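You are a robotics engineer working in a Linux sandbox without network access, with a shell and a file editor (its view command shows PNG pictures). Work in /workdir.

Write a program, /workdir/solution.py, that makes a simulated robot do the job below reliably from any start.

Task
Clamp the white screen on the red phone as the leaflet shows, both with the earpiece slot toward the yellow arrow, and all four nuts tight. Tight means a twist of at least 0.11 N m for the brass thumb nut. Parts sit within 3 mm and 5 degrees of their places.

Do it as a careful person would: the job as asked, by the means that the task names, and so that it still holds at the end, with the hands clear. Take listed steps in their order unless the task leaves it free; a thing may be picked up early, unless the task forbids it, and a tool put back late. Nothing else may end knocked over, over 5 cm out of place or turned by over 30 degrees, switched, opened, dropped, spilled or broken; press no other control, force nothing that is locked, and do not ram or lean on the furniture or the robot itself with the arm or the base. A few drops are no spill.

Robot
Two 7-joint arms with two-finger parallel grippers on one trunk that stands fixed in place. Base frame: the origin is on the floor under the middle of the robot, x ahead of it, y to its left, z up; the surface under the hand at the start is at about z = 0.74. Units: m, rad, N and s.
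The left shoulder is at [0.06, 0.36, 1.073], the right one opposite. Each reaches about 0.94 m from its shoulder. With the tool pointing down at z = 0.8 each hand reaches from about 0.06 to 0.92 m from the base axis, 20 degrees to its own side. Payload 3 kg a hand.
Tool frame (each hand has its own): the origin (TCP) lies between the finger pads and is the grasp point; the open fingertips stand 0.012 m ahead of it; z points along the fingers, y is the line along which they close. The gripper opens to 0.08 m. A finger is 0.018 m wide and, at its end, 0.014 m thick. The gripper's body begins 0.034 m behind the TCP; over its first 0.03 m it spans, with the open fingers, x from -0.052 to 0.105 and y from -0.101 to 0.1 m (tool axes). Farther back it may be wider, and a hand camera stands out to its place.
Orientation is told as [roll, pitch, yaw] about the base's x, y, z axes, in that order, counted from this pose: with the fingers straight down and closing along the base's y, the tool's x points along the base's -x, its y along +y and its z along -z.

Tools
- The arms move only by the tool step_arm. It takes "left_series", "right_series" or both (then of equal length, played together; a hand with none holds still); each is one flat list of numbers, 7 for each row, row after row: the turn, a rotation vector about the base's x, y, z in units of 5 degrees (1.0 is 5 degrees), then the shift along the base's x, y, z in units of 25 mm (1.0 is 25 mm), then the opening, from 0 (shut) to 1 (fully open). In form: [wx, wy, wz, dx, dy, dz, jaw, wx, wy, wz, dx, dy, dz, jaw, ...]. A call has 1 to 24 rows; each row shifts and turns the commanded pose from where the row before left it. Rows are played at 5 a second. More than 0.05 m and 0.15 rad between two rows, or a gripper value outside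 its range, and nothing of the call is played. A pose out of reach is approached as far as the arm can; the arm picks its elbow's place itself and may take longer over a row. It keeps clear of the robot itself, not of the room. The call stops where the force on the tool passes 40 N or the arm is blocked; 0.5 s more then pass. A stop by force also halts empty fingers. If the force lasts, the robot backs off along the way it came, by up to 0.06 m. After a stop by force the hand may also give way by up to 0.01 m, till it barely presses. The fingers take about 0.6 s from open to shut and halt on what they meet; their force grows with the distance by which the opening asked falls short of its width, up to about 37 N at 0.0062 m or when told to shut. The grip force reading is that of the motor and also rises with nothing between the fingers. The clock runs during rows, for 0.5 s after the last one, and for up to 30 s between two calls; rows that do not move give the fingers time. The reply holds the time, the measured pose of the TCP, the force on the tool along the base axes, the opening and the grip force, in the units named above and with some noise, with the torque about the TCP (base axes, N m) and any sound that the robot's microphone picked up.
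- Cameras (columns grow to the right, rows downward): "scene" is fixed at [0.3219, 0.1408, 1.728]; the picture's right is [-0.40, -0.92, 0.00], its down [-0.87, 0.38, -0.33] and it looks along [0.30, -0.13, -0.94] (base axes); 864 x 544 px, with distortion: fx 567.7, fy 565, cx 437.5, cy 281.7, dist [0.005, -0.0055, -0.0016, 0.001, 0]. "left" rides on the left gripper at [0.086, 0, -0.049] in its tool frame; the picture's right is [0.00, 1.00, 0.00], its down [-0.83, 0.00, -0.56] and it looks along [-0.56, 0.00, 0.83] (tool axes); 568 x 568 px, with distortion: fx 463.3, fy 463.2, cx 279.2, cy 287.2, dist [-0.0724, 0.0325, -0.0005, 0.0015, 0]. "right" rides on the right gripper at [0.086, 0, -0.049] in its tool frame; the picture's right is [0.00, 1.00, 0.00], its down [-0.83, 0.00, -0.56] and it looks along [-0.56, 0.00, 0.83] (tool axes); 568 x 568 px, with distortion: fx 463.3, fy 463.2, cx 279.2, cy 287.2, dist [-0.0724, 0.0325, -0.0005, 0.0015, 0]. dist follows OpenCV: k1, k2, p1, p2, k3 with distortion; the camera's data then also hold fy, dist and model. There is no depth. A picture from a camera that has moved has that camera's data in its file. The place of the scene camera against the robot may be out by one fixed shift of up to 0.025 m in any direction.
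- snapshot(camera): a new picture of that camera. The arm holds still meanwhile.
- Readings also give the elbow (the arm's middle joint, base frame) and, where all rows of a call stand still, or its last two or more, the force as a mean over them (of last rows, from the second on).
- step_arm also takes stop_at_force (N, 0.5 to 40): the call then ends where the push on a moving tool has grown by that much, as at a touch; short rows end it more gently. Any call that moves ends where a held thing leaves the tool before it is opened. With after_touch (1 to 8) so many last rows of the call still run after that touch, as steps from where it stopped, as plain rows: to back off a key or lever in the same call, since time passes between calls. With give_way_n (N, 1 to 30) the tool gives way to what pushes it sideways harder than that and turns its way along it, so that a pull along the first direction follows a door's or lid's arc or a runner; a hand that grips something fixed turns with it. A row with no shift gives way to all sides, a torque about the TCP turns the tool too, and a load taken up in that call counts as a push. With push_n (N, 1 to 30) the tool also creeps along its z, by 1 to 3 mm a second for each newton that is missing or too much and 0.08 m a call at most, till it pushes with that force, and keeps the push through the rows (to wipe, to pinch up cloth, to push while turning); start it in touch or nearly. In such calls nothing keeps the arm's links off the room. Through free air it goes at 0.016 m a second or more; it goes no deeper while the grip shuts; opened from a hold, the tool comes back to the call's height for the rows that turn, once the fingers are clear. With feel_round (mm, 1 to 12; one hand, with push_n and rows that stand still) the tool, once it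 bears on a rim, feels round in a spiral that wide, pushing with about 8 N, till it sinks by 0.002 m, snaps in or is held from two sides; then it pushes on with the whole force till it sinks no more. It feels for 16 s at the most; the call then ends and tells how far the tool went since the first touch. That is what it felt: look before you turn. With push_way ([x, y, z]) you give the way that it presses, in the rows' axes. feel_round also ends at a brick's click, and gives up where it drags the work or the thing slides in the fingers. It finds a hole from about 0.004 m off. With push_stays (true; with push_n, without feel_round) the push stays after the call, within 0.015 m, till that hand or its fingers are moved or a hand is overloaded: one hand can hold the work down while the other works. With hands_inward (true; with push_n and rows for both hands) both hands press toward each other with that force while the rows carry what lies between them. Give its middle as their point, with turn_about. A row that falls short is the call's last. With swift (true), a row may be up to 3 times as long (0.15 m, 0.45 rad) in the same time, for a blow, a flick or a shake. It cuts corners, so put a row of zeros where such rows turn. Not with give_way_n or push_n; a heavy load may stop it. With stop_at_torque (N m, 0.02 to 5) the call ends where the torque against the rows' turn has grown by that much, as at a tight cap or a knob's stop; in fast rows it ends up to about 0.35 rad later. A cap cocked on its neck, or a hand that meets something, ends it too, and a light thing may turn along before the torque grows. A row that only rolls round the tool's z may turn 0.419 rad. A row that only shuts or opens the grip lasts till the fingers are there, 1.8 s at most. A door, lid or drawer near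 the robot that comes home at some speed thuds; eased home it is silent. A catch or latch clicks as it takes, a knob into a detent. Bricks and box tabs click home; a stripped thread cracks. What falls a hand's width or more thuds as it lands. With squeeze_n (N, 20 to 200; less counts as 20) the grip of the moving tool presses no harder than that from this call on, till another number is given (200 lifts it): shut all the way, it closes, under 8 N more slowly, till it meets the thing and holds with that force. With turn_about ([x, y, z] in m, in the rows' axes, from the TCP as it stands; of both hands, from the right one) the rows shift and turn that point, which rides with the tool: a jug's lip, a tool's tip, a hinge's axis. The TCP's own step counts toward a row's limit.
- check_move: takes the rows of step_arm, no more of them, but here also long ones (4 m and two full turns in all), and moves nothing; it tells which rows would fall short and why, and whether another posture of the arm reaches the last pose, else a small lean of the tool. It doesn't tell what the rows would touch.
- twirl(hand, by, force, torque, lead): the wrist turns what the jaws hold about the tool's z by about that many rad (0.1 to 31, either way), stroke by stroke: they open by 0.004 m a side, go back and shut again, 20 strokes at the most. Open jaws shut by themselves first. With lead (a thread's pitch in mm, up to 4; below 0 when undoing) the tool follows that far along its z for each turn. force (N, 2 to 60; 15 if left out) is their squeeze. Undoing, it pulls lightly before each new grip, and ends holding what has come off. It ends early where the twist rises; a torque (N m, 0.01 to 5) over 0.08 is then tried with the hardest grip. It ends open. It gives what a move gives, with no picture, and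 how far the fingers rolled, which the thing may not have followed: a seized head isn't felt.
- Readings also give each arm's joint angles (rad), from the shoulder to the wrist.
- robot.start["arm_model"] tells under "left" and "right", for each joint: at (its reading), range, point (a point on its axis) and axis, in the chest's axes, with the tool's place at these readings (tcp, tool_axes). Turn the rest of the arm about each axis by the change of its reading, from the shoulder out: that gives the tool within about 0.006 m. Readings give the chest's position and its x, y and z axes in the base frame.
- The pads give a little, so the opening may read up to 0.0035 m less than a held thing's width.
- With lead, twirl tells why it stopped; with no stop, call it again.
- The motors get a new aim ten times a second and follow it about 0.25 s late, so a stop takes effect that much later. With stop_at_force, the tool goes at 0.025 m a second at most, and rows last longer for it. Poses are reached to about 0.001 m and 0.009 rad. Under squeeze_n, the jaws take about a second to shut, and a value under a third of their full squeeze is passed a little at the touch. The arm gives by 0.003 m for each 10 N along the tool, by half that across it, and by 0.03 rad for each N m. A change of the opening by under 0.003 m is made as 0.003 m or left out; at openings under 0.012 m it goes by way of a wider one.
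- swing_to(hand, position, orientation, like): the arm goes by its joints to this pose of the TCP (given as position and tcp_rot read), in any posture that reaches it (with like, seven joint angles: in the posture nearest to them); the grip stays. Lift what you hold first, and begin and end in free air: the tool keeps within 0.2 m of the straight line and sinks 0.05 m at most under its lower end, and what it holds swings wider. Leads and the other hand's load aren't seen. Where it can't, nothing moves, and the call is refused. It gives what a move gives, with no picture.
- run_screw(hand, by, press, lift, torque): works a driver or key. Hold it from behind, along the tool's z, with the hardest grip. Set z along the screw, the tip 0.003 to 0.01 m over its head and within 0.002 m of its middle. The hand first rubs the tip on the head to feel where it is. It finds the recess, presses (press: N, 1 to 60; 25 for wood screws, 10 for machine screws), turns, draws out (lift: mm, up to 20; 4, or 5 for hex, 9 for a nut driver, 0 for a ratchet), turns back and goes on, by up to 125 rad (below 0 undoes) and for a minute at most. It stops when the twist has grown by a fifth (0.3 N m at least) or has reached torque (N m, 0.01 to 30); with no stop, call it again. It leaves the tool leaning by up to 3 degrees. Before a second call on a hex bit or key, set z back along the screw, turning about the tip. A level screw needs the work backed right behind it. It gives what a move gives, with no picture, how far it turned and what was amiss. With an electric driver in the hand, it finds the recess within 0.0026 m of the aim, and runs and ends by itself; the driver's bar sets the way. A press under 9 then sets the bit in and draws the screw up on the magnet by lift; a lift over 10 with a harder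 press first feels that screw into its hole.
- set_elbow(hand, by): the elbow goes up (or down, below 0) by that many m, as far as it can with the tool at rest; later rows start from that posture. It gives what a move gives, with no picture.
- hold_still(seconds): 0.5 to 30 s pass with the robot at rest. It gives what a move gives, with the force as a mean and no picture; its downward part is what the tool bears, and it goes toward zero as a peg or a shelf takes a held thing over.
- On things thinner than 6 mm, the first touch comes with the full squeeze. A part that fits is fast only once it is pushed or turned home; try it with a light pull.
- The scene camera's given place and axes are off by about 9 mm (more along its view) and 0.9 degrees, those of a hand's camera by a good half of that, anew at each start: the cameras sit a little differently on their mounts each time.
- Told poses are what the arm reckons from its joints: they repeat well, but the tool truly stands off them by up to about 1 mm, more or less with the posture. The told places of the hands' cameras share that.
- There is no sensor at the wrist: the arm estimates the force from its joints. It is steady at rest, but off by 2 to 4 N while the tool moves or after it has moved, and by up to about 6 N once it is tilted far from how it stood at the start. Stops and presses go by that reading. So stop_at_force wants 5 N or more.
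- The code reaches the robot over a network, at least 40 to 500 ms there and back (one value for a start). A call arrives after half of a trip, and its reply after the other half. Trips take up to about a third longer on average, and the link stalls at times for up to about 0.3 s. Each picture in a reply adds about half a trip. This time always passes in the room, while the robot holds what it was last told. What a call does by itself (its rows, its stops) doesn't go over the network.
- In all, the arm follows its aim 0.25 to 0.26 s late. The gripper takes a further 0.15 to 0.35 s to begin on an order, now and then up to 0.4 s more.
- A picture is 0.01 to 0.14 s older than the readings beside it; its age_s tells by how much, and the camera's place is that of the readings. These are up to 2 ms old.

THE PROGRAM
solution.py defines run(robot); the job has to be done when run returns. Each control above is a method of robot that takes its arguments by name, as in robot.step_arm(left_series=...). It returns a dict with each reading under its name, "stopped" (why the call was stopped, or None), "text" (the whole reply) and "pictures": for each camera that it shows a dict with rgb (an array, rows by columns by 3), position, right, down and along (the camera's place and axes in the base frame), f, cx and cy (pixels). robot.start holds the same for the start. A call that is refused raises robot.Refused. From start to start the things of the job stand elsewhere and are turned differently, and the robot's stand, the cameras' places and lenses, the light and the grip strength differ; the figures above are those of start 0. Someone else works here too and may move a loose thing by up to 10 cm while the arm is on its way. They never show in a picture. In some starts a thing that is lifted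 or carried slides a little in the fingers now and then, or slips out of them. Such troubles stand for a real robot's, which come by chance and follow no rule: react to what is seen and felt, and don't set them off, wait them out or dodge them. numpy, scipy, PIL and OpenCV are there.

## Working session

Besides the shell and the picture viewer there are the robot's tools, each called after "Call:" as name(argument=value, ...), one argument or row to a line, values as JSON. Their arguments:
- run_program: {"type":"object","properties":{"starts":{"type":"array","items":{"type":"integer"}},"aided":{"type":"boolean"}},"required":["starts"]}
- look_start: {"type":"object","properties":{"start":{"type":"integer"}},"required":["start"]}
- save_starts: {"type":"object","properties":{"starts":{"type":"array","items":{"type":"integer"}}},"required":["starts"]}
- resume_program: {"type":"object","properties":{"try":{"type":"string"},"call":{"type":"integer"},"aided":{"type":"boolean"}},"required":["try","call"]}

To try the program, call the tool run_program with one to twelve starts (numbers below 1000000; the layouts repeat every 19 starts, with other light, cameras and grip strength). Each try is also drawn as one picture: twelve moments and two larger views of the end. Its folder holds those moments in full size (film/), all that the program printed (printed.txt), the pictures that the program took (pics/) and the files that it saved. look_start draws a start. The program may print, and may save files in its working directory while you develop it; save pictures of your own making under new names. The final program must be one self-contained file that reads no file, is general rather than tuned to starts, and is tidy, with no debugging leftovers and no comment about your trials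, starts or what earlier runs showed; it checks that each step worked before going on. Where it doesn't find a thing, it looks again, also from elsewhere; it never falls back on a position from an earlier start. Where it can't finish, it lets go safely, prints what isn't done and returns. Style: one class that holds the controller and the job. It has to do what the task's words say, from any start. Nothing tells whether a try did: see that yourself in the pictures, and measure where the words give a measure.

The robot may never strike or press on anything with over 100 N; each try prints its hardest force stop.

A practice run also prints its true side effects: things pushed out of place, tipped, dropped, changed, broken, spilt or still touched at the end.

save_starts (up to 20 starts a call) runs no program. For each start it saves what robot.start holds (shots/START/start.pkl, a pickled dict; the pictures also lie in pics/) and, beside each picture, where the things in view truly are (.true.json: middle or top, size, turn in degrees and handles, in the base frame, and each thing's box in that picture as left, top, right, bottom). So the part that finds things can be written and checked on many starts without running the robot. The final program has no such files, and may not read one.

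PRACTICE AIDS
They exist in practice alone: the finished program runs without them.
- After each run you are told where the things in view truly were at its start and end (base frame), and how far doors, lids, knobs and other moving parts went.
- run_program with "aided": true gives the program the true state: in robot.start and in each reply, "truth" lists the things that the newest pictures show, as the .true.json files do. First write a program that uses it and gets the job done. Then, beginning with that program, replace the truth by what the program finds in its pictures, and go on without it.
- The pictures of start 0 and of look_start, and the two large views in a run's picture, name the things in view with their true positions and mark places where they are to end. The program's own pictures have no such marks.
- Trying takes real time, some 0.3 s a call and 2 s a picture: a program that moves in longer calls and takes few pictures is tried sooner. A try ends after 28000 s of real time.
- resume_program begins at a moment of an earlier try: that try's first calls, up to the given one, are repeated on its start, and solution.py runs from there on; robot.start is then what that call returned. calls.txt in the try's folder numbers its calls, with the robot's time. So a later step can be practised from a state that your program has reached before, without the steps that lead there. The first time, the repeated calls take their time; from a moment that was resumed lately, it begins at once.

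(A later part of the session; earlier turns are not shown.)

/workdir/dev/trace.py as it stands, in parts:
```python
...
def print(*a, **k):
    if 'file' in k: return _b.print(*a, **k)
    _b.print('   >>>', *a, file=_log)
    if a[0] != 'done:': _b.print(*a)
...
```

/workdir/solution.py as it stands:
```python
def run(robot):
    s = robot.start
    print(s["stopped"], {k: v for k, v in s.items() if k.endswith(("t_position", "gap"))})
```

```bash
cd /workdir && python3 - <<'E'
C=[l.split() for l in open('/workdir/runs/036_start326/calls.txt')]; t=0
for c in C:
    d=float(c[1])-t; t=float(c[1])
    if int(c[0])>46: print(('| %s:'%c[0]) if c[-1]=='snapshot' else '%s%.1f'%('T' if c[-1]=='twirl' else '',d),end=' ')
E
```

```text
3.0 | 48: 3.0 | 50: 3.0 0.9 | 53: 7.3 2.7 5.3 | 57: 3.0 | 59: 4.2 | 61: 3.0 | 63: 6.4 | 65: 3.0 | 67: 8.3 | 69: 3.0 | 71: 3.9 | 73: 1.0 5.1 1.1 1.1 1.1 1.9 1.0 2.5 | 82: 1.0 2.7 1.3 1.5 1.1 4.0 | 89: 3.1 | 91: 5.4 | 93: 1.0 5.1 1.9 1.1 4.6 | 99: 1.1 2.3 1.3 1.5 1.1 4.6 | 106: 1.0 5.1 1.1 1.1 1.0 1.1 2.0 0.9 1.7 1.8 | 117: 1.0 1.1 1.1 1.0 1.1 4.1 1.2 1.5 1.1 | 127: 2.9 | 129: 1.0 5.1 1.1 1.1 1.1 1.1 1.5 0.9 1.8 1.4 1.1 1.1 2.1 | 143: 3.0 | 145: 3.5 | 147: 4.0 | 149: 3.0 | 151: 4.4 3.2 4.7 1.3 4.5 2.7 3.8 | 159: 3.0 | 161: 3.8 | 163: 4.2 | 165: 1.0 5.5 1.1 1.1 1.1 2.0 0.9 2.5 | 174: 1.3 2.3 1.7 1.5 1.1 2.0 | 181: 3.2 | 183: 4.9 | 185: 1.0 5.5 1.0 1.1 1.1 1.1 2.0 0.9 1.6 1.5 1.1 1.1 2.3 | 199: 3.0 | 201: 3.2 | 203: 4.8 | 205: 3.2 | 207: 3.3 | 209: 1.0 5.4 1.1 1.1 1.1 1.0 2.0 0.9 2.7 1.9 | 220: 1.1 1.1 1.0 1.1 1.1 3.3 1.3 1.5 1.2 | 230: 4.7 2.7 4.6 | 234: 1.0 5.1 1.1 1.1 1.1 1.0 2.0 0.9 2.2 1.7 0.9 1.1 1.9 | 248: 3.0 | 250: 9.7 | 252: 3.0 | 254: 2.9 | 256: 1.1 5.1 1.0 1.1 1.1 1.1 2.0 0.9 1.7 1.7 | 267: 1.0 1.1 1.0 1.1 1.1 2.6 1.3 1.5 1.1 | 277: 3.2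 | 279: 1.2 5.1 1.0 1.2 1.0 1.1 2.0 0.9 1.7 1.7 | 290: 1.0 1.1 1.0 1.1 2.1 1.5 1.5 1.1 | 299: 3.3 | 301: 1.0 5.1 1.1 1.1 1.1 1.0 1.5 0.9 5.3 | 311: 1.1 2.3 1.9 1.5 1.3 2.3 | 318: 3.0 | 320: 7.7 | 322: 1.0 5.1 1.1 1.1 2.0 0.8 3.7 1.7 | 331: 1.3 1.1 1.1 1.1 1.1 1.7 1.3 1.5 0.9 | 341: 5.8 2.7 6.0 | 345: 1.1 5.1 1.1 1.1 1.1 1.1 1.4 1.2 3.1 1.7 | 356: 1.0 1.1 1.1 1.1 1.0 3.3 1.5 1.5 1.1 | 366: 5.1 | 368: 1.1 5.1 1.0 1.1 1.1 1.1 1.5 0.9 2.2 1.3 | 379: 1.0 1.1 1.1 1.1 1.1 3.3 1.3 1.5 0.8 | 389: 7.5 | 391: 3.0 | 393: 9.5 | 395: 1.0 5.5 1.1 1.5 0.9 4.3 | 402: 1.1 2.4 1.2 1.5 1.2 6.2 | 409: 3.0 | 411: 6.7 | 413: 1.0 5.0 1.1 1.7 0.9 3.9 1.6 | 421: 1.0 1.1 1.1 1.1 1.1 2.1 T17.5 2.3 T75.6 1.1 1.1 1.0 1.1 T61.8 2.3 T71.8 0.9 | 439: 6.0 | 441: 3.0 | 443: 4.8 | 445: 1.0 5.1 1.1 1.1 1.5 0.9 3.5 1.6 | 454: 1.1 1.0 2.3 T18.0 2.3 T71.1 2.3 1.1 1.1 T62.8 T57.0 0.9 | 467: 4.9 | 469: 3.0 | 471: 6.7 | 473: 1.0 5.1 1.1 1.0 1.1 1.1 1.5 0.9 2.1 1.1 | 484: 1.0 1.1 2.1 4.8 T17.6 2.3 T68.8 2.3 1.1 1.1 1.0 1.1 T77.3 1.1 1.1 1.1 T26.8 0.9 | 503: 5.4 2.6 4.3 | 507: 3.0 | 509: 4.7 | 511: 1.0 5.1 1.1 1.1 1.1 1.0 1.7 0.9 1.5 1.5 | 522: 1.0 1.1 2.1 T9.7 T59.6 T61.9 T71.8 T14.7 0.9 | 532: 2.2 | 534: 3.0 | 536: 3.3 2.1 1.3 1.0 1.1 1.1 T12.8 1.0 2.0 2.1 1.1 T15.2 0.9 3.3 2.1 1.1 T15.1 0.9 2.7 2.1 1.0 1.1 1.1 1.1 T15.4 0.9 2.7 2.1 1.1 1.1 1.0 1.1 T13.2 0.9 2.1 2.1 1.2 1.1 1.0 1.1 T15.2 0.9 1.7 2.1 T12.7 0.9 1.9 2.1 1.1 1.1 1.1 1.1 T13.1 0.9 2.9 2.7 
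```

Call:
resume_program(
  try="036_start326",
  call=95,
)

```text
start 326: the program ran to its end; ended at 222 s after 0 calls; force stops 0; side effects: none; picture: runs/038_start326/film.png
truly, at the start (base frame, m): green rubber pad middle [0.659, 0.305, 0.756], turned -90.0 degrees; red phone body middle [0.559, -0.105, 0.758], turned -90.0 degrees; white phone screen middle [0.559, 0.305, 0.756], turned -90.0 degrees; orange rubber pad middle [0.659, -0.105, 0.756], turned -90.0 degrees; aluminium pressure plate middle [0.759, 0.305, 0.758], turned -90.0 degrees; black clamp bar middle [0.761, -0.075, 0.75], turned -90.0 degrees; black clamp bar middle [0.731, -0.167, 0.75], turned -23.0 degrees; brass thumb nut middle [0.753, 0.105, 0.753], turned 96.0 degrees; brass thumb nut middle [0.571, 0.159, 0.753], turned -37.0 degrees; brass thumb nut middle [0.754, 0.054, 0.753], turned -70.0 degrees; brass thumb nut middle [0.492, -0.117, 0.75], turned 151.0 degrees; blue screen clamp middle [0.669, 0.1, 0.777], turned -90.0 degrees; grey work board middle [0.759, 0.1, 0.747], turned -90.0 degrees; black lead middle [0.352, -0.43, 0.742]
truly, at the end (base frame, m): green rubber pad middle [0.659, 0.305, 0.756], turned -90.0 degrees; red phone body middle [0.559, -0.105, 0.758], turned -90.0 degrees; white phone screen middle [0.559, 0.305, 0.756], turned -90.0 degrees; orange rubber pad middle [0.659, -0.105, 0.756], turned -90.0 degrees; aluminium pressure plate middle [0.759, 0.305, 0.758], turned -90.0 degrees; black clamp bar middle [0.761, -0.075, 0.75], turned -90.0 degrees; black clamp bar middle [0.731, -0.167, 0.75], turned -23.0 degrees; brass thumb nut middle [0.571, 0.159, 0.753], turned -37.0 degrees; brass thumb nut middle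 [0.559, 0.076, 0.753], turned -38.0 degrees; brass thumb nut middle [0.492, -0.117, 0.75], turned 151.0 degrees; grey work board middle [0.759, 0.1, 0.747], turned -90.0 degrees; blue screen clamp middle [0.669, 0.1, 0.777], turned -90.0 degrees; leaflet middle [0.918, 0.1, 0.879], turned -90.0 degrees; blue wide plug middle [0.458, -0.572, 0.744], turned -90.0 degrees; red slim plug middle [0.457, -0.636, 0.744], turned -90.0 degrees; blue slim plug middle [0.457, -0.52, 0.744], turned -90.0 degrees
None {'left_position': [0.7521, 0.1048, 0.7607], 'left_finger_gap': 0.0376, 'right_position': [0.4202, -0.5991, 1.0197], 'right_finger_gap': 0.0799}
```

```bash
cd /workdir && cp dev/solution_036.py solution.py && cmp dev/solution_036.py solution.py && echo restored && wc -l solution.py && python3 -m py_compile solution.py && echo ok && ls && grep -nE "open\(|pickle|truth|np\.load|imwrite|\.save\(" solution.py
```

```text
restored
1818 solution.py
ok
__pycache__
dev
pics
runs
shots
solution.py
start0
```

```bash
cd /workdir && sed -n 1,420p solution.py
```

```text
"""Clamp the white screen on the red phone, as the leaflet shows.

The layers go into the clamp in the leaflet's order, the two bars go over the
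studs, and the four thumb nuts are run down and then tightened crosswise.
Every place comes from the cameras. Poses are 4 x 4 matrices in the base frame;
a box is a pose with its half sizes. The clamp's own frame has x along its
length, y away from the robot and z up from the top of the work board.
"""
from functools import partial
from itertools import product
from types import SimpleNamespace

import cv2
import numpy as np
from scipy.spatial.transform import Rotation

# The robot. SIDE is the sign of each arm's y.
SIDE = {"left": 1, "right": -1}
SHOULDER = np.array([0.06, 0.36, 1.073])
ARM_LENGTH, WRIST_BACK, WRIST_ASIDE = 0.7194, 0.207, 0.088
WRIST_MIDDLE, WRIST_RANGE = 0.785, 2.5
TIP, FULL_GAP, MOST_LEAN = 0.012, 0.08, 0.95
# A place for the left tool with the elbow right over the shoulder, and an arm's joint angles there.
EASY_PLACE, EASY_JOINTS = np.array([0.565, 0.2, 1.02]), [0.3, 0.0, 0.0, 2.2, 0.0, 0.93, 0.3]
# The middle of the bench in front of it.
BENCH = np.array([0.68, 0.0, 0.74])
UP = np.array([0.0, 0.0, 1.0])
DOWN = np.diag([-1.0, 1.0, -1.0, 1.0])
# Gripper body, its plug, the camera and the flange: x, y and z limits in the tool frame.
HAND = [(-0.030, 0.030, -0.103, 0.103, -0.100, -0.032),
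        (-0.054, 0.000, -0.022, 0.022, -0.100, -0.033),
        (0.000, 0.106, -0.022, 0.022, -0.120, -0.033),
        (-0.052, 0.052, -0.052, 0.052, -0.250, -0.100)]

# The parts: x along the length (toward the earpiece), z up.
LAYERS = ("green pad", "phone", "screen", "orange pad", "plate")
SIZE = {"green pad": (0.124, 0.058, 0.005), "phone": (0.124, 0.058, 0.008),
        "screen": (0.121, 0.055, 0.003), "orange pad": (0.124, 0.058, 0.005),
        "plate": (0.124, 0.058, 0.008), "bar": (0.104, 0.016, 0.009),
        "nut": (0.0236, 0.0236, 0.015), "clamp": (0.180, 0.112, 0.014)}
GENTLE = ("green pad", "phone", "screen", "orange pad")
COUNT = {**dict.fromkeys(LAYERS, 1), "bar": 2, "nut": 4}
COLLAR_RADIUS, COLLAR_HEIGHT = 0.007, 0.004
# Rectangles printed on a part's top: from x, to x, half width.
MARKINGS = {"phone": [(-0.0369, 0.0195, 0.0206), (0.0246, 0.0467, 0.0207), (0.0493, 0.0546, 0.008),
                      (-0.0571, 0.0571, 0.0245)],
            "screen": [(-0.0453, 0.0445, 0.0243)]}
# How a thing looks against the grey bench: nested rectangles, each given by its inset and
# its colour as (brightness, red over green, green over blue), in logarithms.
LOOKS = {"clamp": [(0, 0, (0.0, -0.3, -0.4))],
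         "green pad": [(0, 0, (0.0, -0.6, 0.45))],
         "orange pad": [(0, 0, (0.0, 0.6, 0.85))],
         "phone": [(0, 0, (0.0, 0.6, 0.2)), (0.003, 0.003, (0.45, 0.1, 0.25)),
                   (0.018, 0.008, (-0.1, -0.1, 0.1))],
         "screen": [(0, 0, (0.45, 0, 0)), (0.0155, 0.0035, (-0.8, 0, 0))],
         "plate": [(0, 0, (0.35, 0, 0))],
         "bar": [(0, 0, (-0.55, 0, 0))],
         "nut": [(0, 0, (0.0, 0.2, 0.9))]}
# The least and the most of a part's top that is green, that is yellow and that is black.
SHARES = {"green pad": ((0.6, 0, 0), (1, 0.3, 0.3)), "orange pad": ((0, 0.6, 0), (0.3, 1, 0.3)),
          "phone": ((0.06, 0, 0), (0.4, 0.3, 1)), "screen": ((0, 0, 0.1), (0.06, 0.3, 1)),
          "plate": ((0, 0, 0), (0.06, 0.3, 0.2)), "bar": ((0, 0, 0.4), (0.2, 0.3, 1)),
          "nut": ((0, 0.5, 0), (0.3, 1, 0.4))}
# What tells a thing's front end: its place along x, and the colour that it has more of.
FRONT_MARK = {"clamp": (0.079, (0, 1, 1)), "phone": (0.052, (-1, 0, 0)), "screen": (0.0525, (-1, 0, 0))}
TO_TINTS = np.array([[1 / 3, 1, 0], [1 / 3, -1, 1], [1 / 3, 0, -1]], "f4")

# The fixture, in the clamp's frame.
BOARD_THICKNESS = 0.006
BOARD = (-0.34, 0.34, -0.17, 0.35, -0.1, 0.0)
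TABLE = (-2.0, 2.0, -2.0, 2.0, -0.1, -BOARD_THICKNESS)
# A patch to search: its middle, and its half size along the base's axes.
WHOLE_BENCH = (0, -0.06), (0.31, 0.42)
PALE_CLOTH = (-0.285, -0.015, -0.385, -0.17, -0.1, 0.0)
NEXT_STATION = (0.44, 0.9, -0.15, 0.5, -0.1, 0.09)
RIB_ASIDE, RIB_HEIGHT = 0.04, 0.008
STUDS = [(-0.036, -0.042), (0.036, 0.042), (0.036, -0.042), (-0.036, 0.042)]
SHOULDER_TOP, STUD_TOP, GUIDE_TOP = 0.042, 0.062, 0.038
STACK_TOP = SIZE["clamp"][2] + sum(SIZE[kind][2] for kind in LAYERS)
LEAFLET_FOOT, LEAFLET_HALF_WIDTH, LEAFLET_SLANT, LEAFLET_LEAN = 0.1525, 0.21, 0.282, 0.35

# The thread: a nut set on its stud sinks to THREAD_START, then runs down by LEAD mm a turn.
THREAD_START, LEAD, NUT_HOLD = 0.057, 1.0, 0.009
# Twists in N m: that of a nut that bears, and those that make it tight, with a margin over the 0.11 asked.
SNUG, TIGHT = 0.06, (0.2, 0.17, 0.15)

# The share of an outline that pictures must bear out.
SURE, LIKELY, FAINT = 0.48, 0.33, 0.25
ATTEMPTS = 24


def pose(position=(0, 0, 0), turn=(0, 0, 0)):
    """Poses from positions and rotation vectors (one or many)."""
    position, turn = np.broadcast_arrays(np.array(position, float), np.array(turn, float))
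    out = np.zeros(position.shape[:-1] + (4, 4))
    out[..., :3, :3] = Rotation.from_rotvec(turn.copy()).as_matrix()
    out[..., :3, 3] = position
    out[..., 3, 3] = 1
    return out


def heading(yaw, pitch=0.0, roll=0.0):
    """Tool orientations, counted from fingers down and closing along y."""
    angles = np.stack(np.broadcast_arrays(roll, pitch, yaw), -1)
    return pose(turn=Rotation.from_euler("xyz", angles).as_rotvec()) @ DOWN


def shifted(poses, by):
    out = poses.copy()
    out[..., :3, 3] += by
    return out


def carried(frame, points):
    """Points of a frame, in the frame's parent."""
    return np.asarray(points) @ frame[:3, :3].T + frame[:3, 3]


def turn_of(poses):
    return Rotation.from_matrix(poses[..., :3, :3]).as_rotvec()


def yaw_of(place):
    return np.arctan2(place[1, 0], place[0, 0])


def length(vectors):
    return np.linalg.norm(vectors, axis=-1)


def unit(vectors):
    return vectors / np.maximum(length(vectors), 1e-9)[..., None]


def dot(a, b):
    return np.sum(a * b, -1)


def angle_between(a, b):
    return np.arccos(np.clip(dot(unit(a), unit(b)), -1, 1))


def swing(a, b):
    """The shortest rotation vector that takes direction a to direction b."""
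    return unit(np.cross(a, b)) * angle_between(a, b)[..., None]


def wrapped(angle):
    return (angle + np.pi) % (2 * np.pi) - np.pi


def block(limits, frame=np.eye(4)):
    """A box from its x, y and z limits in a frame."""
    low, high = np.reshape(limits, (3, 2)).T
    return frame @ pose((low + high) / 2), (high - low) / 2


def separation(pose_a, half_a, pose_b, half_b):
    """Gaps between pairs of boxes along their best separating axis; below 0 they overlap."""
    r = pose_a[:, :3, :3].transpose(0, 2, 1) @ pose_b[:, :3, :3]
    t = np.einsum("nji,nj->ni", pose_a[:, :3, :3], pose_b[:, :3, 3] - pose_a[:, :3, 3])
    q = np.abs(r)
    faces_a = np.abs(t) - half_a - np.einsum("nij,nj->ni", q, half_b)
    faces_b = np.abs(np.einsum("ni,nij->nj", t, r)) - half_b - np.einsum("ni,nij->nj", half_a, q)
    i, j = [1, 2, 0], [2, 0, 1]
    edges = (np.abs(t[:, j, None] * r[:, i] - t[:, i, None] * r[:, j])
             - half_a[:, i, None] * q[:, j] - half_a[:, j, None] * q[:, i]
             - half_b[:, None, i] * q[:, :, j] - half_b[:, None, j] * q[:, :, i])
    edges = np.where(q < 0.999, edges / np.sqrt(np.maximum(1 - r * r, 1e-3)), -1.0)
    return np.max([faces_a.max(1), faces_b.max(1), edges.max((1, 2))], 0)


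def room(poses, half, boxes, enough=0.03):
    """The least gap between a box at each of the poses and the other boxes."""
    others, halves = np.array([b[0] for b in boxes]), np.array([b[1] for b in boxes])
    half = np.broadcast_to(half, (len(poses), 3))
    extent = np.einsum("nij,nj->ni", np.abs(poses[:, :3, :3]), half)
    extents = np.einsum("nij,nj->ni", np.abs(others[:, :3, :3]), halves)
    near = [np.abs(poses[:, i, 3, None] - others[:, i, 3]) - extent[:, i, None] < extents[:, i] + enough
            for i in range(3)]
    a, b = np.nonzero(near[0] & near[1] & near[2])
    out = np.full(len(poses), enough)
    np.minimum.at(out, a, separation(poses[a], half[a], others[b], halves[b]))
    return out


def gap_under(kind, place, boxes, most=0.012):
    """How far a part at a pose could sink before it meets one of the boxes."""
    drops = np.arange(-0.008, most, 0.00025)
    half = np.array(SIZE[kind]) / 2 - (0.002, 0.002, 0)
    free = room(pose(np.outer(-drops, UP)) @ place, half, boxes, 0.001) > 0
    return drops[-1 if free.all() else np.argmin(free)]


def steady(kind, place, boxes):
    """Whether a level part is borne on every side of its middle."""
    half, sides = np.array(SIZE[kind]) / 2, np.array([(1, 0, 0), (-1, 0, 0), (0, 1, 0), (0, -1, 0)])
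    halves = shifted(place @ pose(0.55 * sides * half), -0.001 * UP)
    return room(halves, half * (1 - 0.55 * np.abs(sides)), boxes).max() < 0


def laid_flat(kind, place, boxes, leeway):
    """The pose, levelled and set on what is under it, if no end of the part moves more than the leeway; else None."""
    flat = pose(place[:3, 3], yaw_of(place) * UP) @ pose(turn=(np.pi * (place[2, 2] < 0), 0, 0))
    gap = gap_under(kind, flat, boxes)
    level = abs(place[2, 2]) > 0.9 and np.all(np.abs(place[2, :2]) * SIZE[kind][:2] < leeway)
    return shifted(flat, -gap * UP) if level and abs(gap) < leeway else None


def blocked(origin, points, boxes):
    """Whether a box lies on each line from the origin to the points."""
    ways = points - origin
    directions = unit(ways)
    hit = np.zeros(len(points), bool)
    for frame, half in boxes:
        middle = frame[:3, 3] - origin
        near = np.flatnonzero(middle @ middle - (directions @ middle) ** 2 < half @ half)
        start, way = -middle @ frame[:3, :3], ways[near] @ frame[:3, :3] + 1e-12
        one, two = (-half - start) / way, (half - start) / way
        enter, leave = np.minimum(one, two).max(1), np.maximum(one, two).min(1)
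        hit[near] |= (enter < leave) & (enter < 1) & (leave > 0)
    return hit


def stress_of(kind):
    """How much each tint counts in telling a thing: brightness little, where colour will do."""
    return np.array([1 if any(tint[0] for *_, tint in LOOKS[kind]) else 0.2, 1, 1], "f4")


def template(kind, x, y, border):
    """A thing's tints, less their mean, at points of its top's plane, and which points lie on it or its border."""
    half = np.array(SIZE[kind]) / 2
    u, v = (np.hypot(x, y),) * 2 if kind == "nut" else (np.abs(x), np.abs(y))
    window = ((u < half[0] + border) & (v < half[1] + border)).astype("f4")
    pattern = np.zeros(x.shape + (3,), "f4")
    for inset_x, inset_y, tint in LOOKS[kind]:
        pattern[(u < half[0] - inset_x) & (v < half[1] - inset_y)] = tint * stress_of(kind)
    return (pattern - pattern[window > 0].mean(0)) * window[..., None], window


def outline(kind):
    """Points on a thing's edges, each with its tangent and the normals of its two faces."""
    rows = []
    half = np.array(SIZE[kind]) / 2

    def line(a, b, one=UP, two=UP, spacing=0.005):
        a, b = np.array(a, float), np.array(b, float)
        count = max(int(length(b - a) / spacing), 2)
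        rows.extend((a + (b - a) * (i + 0.5) / count, unit(b - a), one, two) for i in range(count))

    def polygon(corners, z):
        for a, b in zip(corners, corners[1:] + corners[:1]):
            line((*a, z), (*b, z), spacing=0.004)

    def ring(centre, radius, face, count, wall=True):
        for angle in np.arange(count) * 2 * np.pi / count:
            out = np.array([np.cos(angle), np.sin(angle), 0])
            rows.append((centre + radius * out, np.cross(UP, out), face * UP, out if wall else face * UP))

    def wall(centre, radius, heights):
        for angle, z in product(np.arange(24) * np.pi / 12, heights):
            one, out, two = (np.array([np.cos(a), np.sin(a), 0]) for a in angle + np.array([-1, 0, 1]) * np.pi / 24)
            rows.append((centre + radius * out + z * UP, UP, one, two))

    if kind == "nut":
        waist = COLLAR_HEIGHT - half[2]
        ring(half[2] * UP, half[0], 1, 24)
        ring(waist * UP, half[0], -1, 24)
        wall(0 * UP, half[0], np.linspace(waist + 0.002, half[2] - 0.002, 3))
        ring(-half[2] * UP, COLLAR_RADIUS, -1, 16)
        wall(0 * UP, COLLAR_RADIUS, (waist - 0.002,))
        for face in (1, -1):
            ring(face * half[2] * UP, 0.0032, face, 12, wall=False)
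        return np.array(rows)

    middle = half[2] * UP if kind == "clamp" else 0 * UP
    rounded = 0.001 if kind == "bar" else 0.008
    axes = np.eye(3)
    for run, one, two in ((0, 1, 2), (1, 0, 2), (2, 0, 1))[:3 if kind == "bar" else 2]:
        for a, b in product((-1, 1), repeat=2):
            centre = middle + a * half[one] * axes[one] + b * half[two] * axes[two]
            way = (half[run] - rounded) * axes[run]
            line(centre - way, centre + way, a * axes[one], b * axes[two], 0.007 if run == 0 else 0.002)
    if kind == "bar":
        for x, face in product((-0.042, 0.042), (1, -1)):
            ring(np.array([x, 0, face * half[2]]), 0.004, face, 16, wall=False)
    if kind == "clamp":
        for x, y in STUDS:
            ring(np.array([x, y, SHOULDER_TOP]), 0.0065, 1, 16, wall=False)
    for x0, x1, y in MARKINGS.get(kind, ()):
        polygon([(x0, -y), (x1, -y), (x1, y), (x0, y)], half[2])
    return np.array(rows)


class ScreenClampJob:
    """The controller and the job."""

    def __init__(self, robot):
        self.robot = robot
        self.state = robot.start
        self.hand = None
        self.aim = {hand: self.tool(hand) for hand in SIDE}
        self.gap = dict.fromkeys(SIDE, FULL_GAP)
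        self.mount = {hand: np.linalg.inv(self.tool(hand))
                      @ self.told_place(robot.start["pictures"][hand]) for hand in SIDE}
        self.lens = {camera: np.eye(4) for camera in (*SIDE, "scene")}
        self.outlines = {kind: outline(kind) for kind in LOOKS}
        # A scene camera that looks in from one side has an arm in its way; the hands' cameras then stand in for it.
        self.overhead = angle_between(robot.start["pictures"]["scene"]["position"] - BENCH, UP) < 0.52
        self.clamp = None
        self.clamp_for = {}
        self.nudge = np.eye(4)
        self.arrow = np.zeros(3)
        self.leaflet = pose((0, LEAFLET_FOOT, 0))
        self.parts = []
        self.rests = {}
        self.held = None
        self.dropped = None
        self.attempts = 0
        self.chance = np.random.default_rng(0)

    # ---------------------------------------------------------------- the room

    def floor(self):
        return [block(BOARD, self.clamp), block(TABLE, self.clamp)]

    @staticmethod
    def floor_height(points):
        """The height of the bare bench under points of the clamp's frame."""
        x, y = points[..., 0], points[..., 1]
        return np.where((x > BOARD[0]) & (x < BOARD[1]) & (y > BOARD[2]) & (y < BOARD[3]), 0, -BOARD_THICKNESS)

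    def leaflet_boxes(self):
        foot = self.clamp @ self.leaflet
        wide = LEAFLET_HALF_WIDTH + 0.004
        span = 2 * LEAFLET_SLANT * np.sin(LEAFLET_LEAN)
        return [block((-wide, wide, -0.002, 0.05, 0, LEAFLET_SLANT + 0.005),
                      foot @ pose(turn=(-LEAFLET_LEAN, 0, 0))),
                block((-wide, wide, -0.05, 0.002, 0, LEAFLET_SLANT + 0.005),
                      foot @ pose((0, span, 0), (LEAFLET_LEAN, 0, 0)))]

    def clamp_boxes(self):
        limits = [(-0.09, 0.09, -0.056, 0.056, 0, SIZE["clamp"][2])]
        for x, y in STUDS:
            limits.append((x - 0.0065, x + 0.0065, y - 0.0065, y + 0.0065, 0, SHOULDER_TOP))
            limits.append((x - 0.003, x + 0.003, y - 0.003, y + 0.003, 0, STUD_TOP))
            for xs, ys in (((0.0626, 0.0676), (0.0203, 0.0296)), ((0.0533, 0.0626), (0.0296, 0.0346))):
                limits.append((*np.sort(np.sign(x) * np.array(xs)),
                               *np.sort(np.sign(y) * np.array(ys)), 0, GUIDE_TOP))
        return [block(limit, self.clamp @ self.nudge) for limit in limits]

    def part_box(self, part, margin=0.0):
        """A part's box; the poses of parts are kept in the clamp's frame."""
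        return self.clamp @ part.pose, np.array(SIZE[part.kind]) / 2 + margin

    def others(self, *but):
        return [part for part in self.parts
                if part.pose is not None and not any(part is other for other in (self.held, *but))]

    def screens(self, part, above=-0.0005):
        """What hides a part from a camera, or must not be taken for it; other parts count that far above their tops."""
        kind = part and part.kind
        return self.leaflet_boxes() + self.clamp_boxes() + [
            self.part_box(other, (0.004, 0.004, 0.004 if other.kind == kind else above)) for other in self.others(part)]

    def obstacles(self, but=None, nor=None):
        """The boxes that a hand must keep off while it deals with a part; the two of the floor come first."""
        ribs = [block((x - 0.005, x + 0.005, -0.026, 0.026, 0, RIB_HEIGHT), self.clamp @ rest)
                for rest in self.rests.values() for x in (-RIB_ASIDE, RIB_ASIDE)]
        snags = [(self.clamp @ place, half) for place, half in but.snags] if but else []
        return (self.floor() + self.leaflet_boxes() + self.clamp_boxes() + ribs + snags
                + [self.part_box(part) for part in self.others(but, nor)] + [block(NEXT_STATION, self.clamp)])

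    # ----------------------------------------------------------------- the arms

    def tool(self, hand=None):
        """The measured pose of a hand's tool."""
        hand = hand or self.hand
        roll, pitch, yaw = self.state[hand + "_tcp_rot"]
        return shifted(heading(yaw, pitch, roll), self.state[hand + "_position"])

    def reading(self, name):
        return np.array(self.state[f"{self.hand}_{name}"])

    @staticmethod
    def posture(hand, tools):
        """For tool poses: the wrist's place, the reach to spare, the yaw, the lean and the last joint."""
        shoulder = SHOULDER * (1, SIDE[hand], 1)
        axis = tools[..., :3, 2]
        flange = tools[..., :3, 3] - WRIST_BACK * axis - shoulder
        wrist = flange - WRIST_ASIDE * unit(flange - axis * dot(flange, axis)[..., None])
        lean = swing(-UP, axis)
        upright = pose(turn=-lean) @ tools @ DOWN
        middle = np.arctan2(flange[..., 1], flange[..., 0]) - SIDE[hand] * WRIST_MIDDLE
        twist = wrapped(np.arctan2(upright[..., 1, 0], upright[..., 0, 0]) - middle)
        return SimpleNamespace(wrist=wrist + shoulder, spare=ARM_LENGTH - length(wrist),
                               yaw=middle + twist, lean=lean, twist=twist)

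    def reaches(self, hand, tools, spare=0.002):
        arm = self.posture(hand, tools)
        return (arm.spare > spare) & (np.abs(arm.twist) < WRIST_RANGE)

    @staticmethod
    def fingers(tools, gap):
        """The boxes of the two finger tips and then of the two finger roots."""
        return [(tools @ pose(np.multiply.outer(side * (gap + thick) / 2, (0, 1, 0)) + (0, 0, (back + front) / 2)),
                 np.array([wide, thick, front - back]) / 2)
                for wide, thick, back, front in ((0.018, 0.014, -0.008, TIP), (0.022, 0.026, -0.034, -0.008))
                for side in (-1, 1)]

    def hand_room(self, hand, tools, gap, boxes):
        """The least gap to the boxes at each tool pose: that of the finger tips and that of the rest."""
        solids = self.fingers(tools, gap) + [(tools @ frame, half) for frame, half in map(block, HAND)]
        solids.append((pose(self.posture(hand, tools).wrist), np.full(3, 0.06)))
        gaps = [room(frames, half, boxes, 0.016) for frames, half in solids]
        return np.min(gaps[:2], 0), np.min(gaps[2:], 0)

    def between(self, hand, start, end, step):
        """Tool poses from start to end, turning the way that the wrist can."""
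        one, two = self.posture(hand, start), self.posture(hand, end)
```

```bash
cd /workdir && ls runs | tail -30; for d in runs/036*; do echo "=== $d"; ls $d | head -20; done | head -80
```

```text
026_start307
026_start308
026_start309
026_start310
026_start311
027_start303
027_start304
027_start306
028_start303
029_start304
030_start304
031_start304
032_start304
033_start304
034_start304
035_start304
036_start312
036_start313
036_start314
036_start315
036_start316
036_start317
036_start318
036_start322
036_start324
036_start325
036_start326
036_start327
037_start326
038_start326
=== runs/036_start312
calls.txt
film
film.png
pics
printed.txt
solution.py
=== runs/036_start313
calls.txt
film
film.png
pics
printed.txt
solution.py
=== runs/036_start314
calls.txt
film
film.png
pics
printed.txt
solution.py
=== runs/036_start315
calls.txt
film
film.png
pics
printed.txt
solution.py
=== runs/036_start316
calls.txt
film
film.png
pics
printed.txt
solution.py
=== runs/036_start317
calls.txt
film
film.png
pics
printed.txt
solution.py
=== runs/036_start318
calls.txt
film
film.png
pics
printed.txt
solution.py
=== runs/036_start322
calls.txt
film
film.png
pics
printed.txt
solution.py
=== runs/036_start324
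calls.txt
film
film.png
pics
printed.txt
solution.py
=== runs/036_start325
calls.txt
film
film.png
pics
printed.txt
solution.py
=== runs/036_start326
calls.txt
film
film.png
pics
printed.txt
solution.py
=== runs/036_start327
calls.txt
film
```

```bash
cd /workdir && for f in $(find runs -path '*036*' -name printed.txt | sort); do echo "=== $f"; cat $f; done
```

```text
=== runs/036_start312/printed.txt
done: finding the clamp and the parts
done: freeing the nuts
done: fitting the green pad
done: fitting the phone
done: fitting the screen
done: fitting the orange pad
the plate does not go into its seat
done: fitting the plate
the bar slipped out
the fingers did not close on the bar
done: fitting the bars
done: fitting the nuts
done: tightening the nuts
=== runs/036_start313/printed.txt
done: finding the clamp and the parts
done: freeing the nuts
done: fitting the green pad
done: fitting the phone
done: fitting the screen
done: fitting the orange pad
done: fitting the plate
done: fitting the bars
done: fitting the nuts
done: tightening the nuts
=== runs/036_start314/printed.txt
done: finding the clamp and the parts
done: freeing the nuts
done: fitting the green pad
done: fitting the phone
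done: fitting the screen
done: fitting the orange pad
done: fitting the plate
done: fitting the bars
the fingers did not close on the nut
done: fitting the nuts
done: tightening the nuts
=== runs/036_start315/printed.txt
done: finding the clamp and the parts
done: freeing the nuts
done: fitting the green pad
done: fitting the phone
done: fitting the screen
done: fitting the orange pad
done: fitting the plate
done: fitting the bars
done: fitting the nuts
done: tightening the nuts
=== runs/036_start316/printed.txt
done: finding the clamp and the parts
done: freeing the nuts
done: fitting the green pad
done: fitting the phone
done: fitting the screen
the orange pad slipped out
done: fitting the orange pad
done: fitting the plate
done: fitting the bars
done: fitting the nuts
done: tightening the nuts
=== runs/036_start317/printed.txt
done: finding the clamp and the parts
done: freeing the nuts
done: fitting the green pad
done: fitting the phone
the screen slipped out
the screen slipped out
done: fitting the screen
done: fitting the orange pad
done: fitting the plate
done: fitting the bars
the nut slipped out
done: fitting the nuts
done: tightening the nuts
=== runs/036_start318/printed.txt
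done: finding the clamp and the parts
done: freeing the nuts
done: fitting the green pad
done: fitting the phone
done: fitting the screen
done: fitting the orange pad
done: fitting the plate
done: fitting the bars
the nut slipped out
done: fitting the nuts
done: tightening the nuts
=== runs/036_start322/printed.txt
done: finding the clamp and the parts
done: freeing the nuts
done: fitting the green pad
done: fitting the phone
done: fitting the screen
done: fitting the orange pad
done: fitting the plate
done: fitting the bars
done: fitting the nuts
done: tightening the nuts
=== runs/036_start324/printed.txt
done: finding the clamp and the parts
done: freeing the nuts
done: fitting the green pad
done: fitting the phone
the screen slipped out
done: fitting the screen
done: fitting the orange pad
the plate slipped out
done: fitting the plate
done: fitting the bars
the nut slipped out
done: fitting the nuts
done: tightening the nuts
=== runs/036_start325/printed.txt
done: finding the clamp and the parts
done: freeing the nuts
done: fitting the green pad
the phone slipped out
done: fitting the phone
done: fitting the screen
done: fitting the orange pad
done: fitting the plate
the bar slipped out
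the bar is not in its seat
done: fitting the bars
done: fitting the nuts
done: tightening the nuts
=== runs/036_start326/printed.txt
done: finding the clamp and the parts
done: freeing the nuts
done: fitting the green pad
the phone slipped out
the phone slipped out
done: fitting the phone
the screen slipped out
done: fitting the screen
done: fitting the orange pad
done: fitting the plate
done: fitting the bars
done: fitting the nuts
done: tightening the nuts
=== runs/036_start327/printed.txt
done: finding the clamp and the parts
done: freeing the nuts
done: fitting the green pad
done: fitting the phone
done: fitting the screen
done: fitting the orange pad
done: fitting the plate
done: fitting the bars
done: fitting the nuts
done: tightening the nuts
```

```bash
cd /workdir && cmp solution.py runs/036_start327/solution.py && echo "same as run 036"; ls runs | grep -E "start(319|320|321|323|328|329|330)$" || echo "none of these starts used"
```

```text
same as run 036
none of these starts used
```

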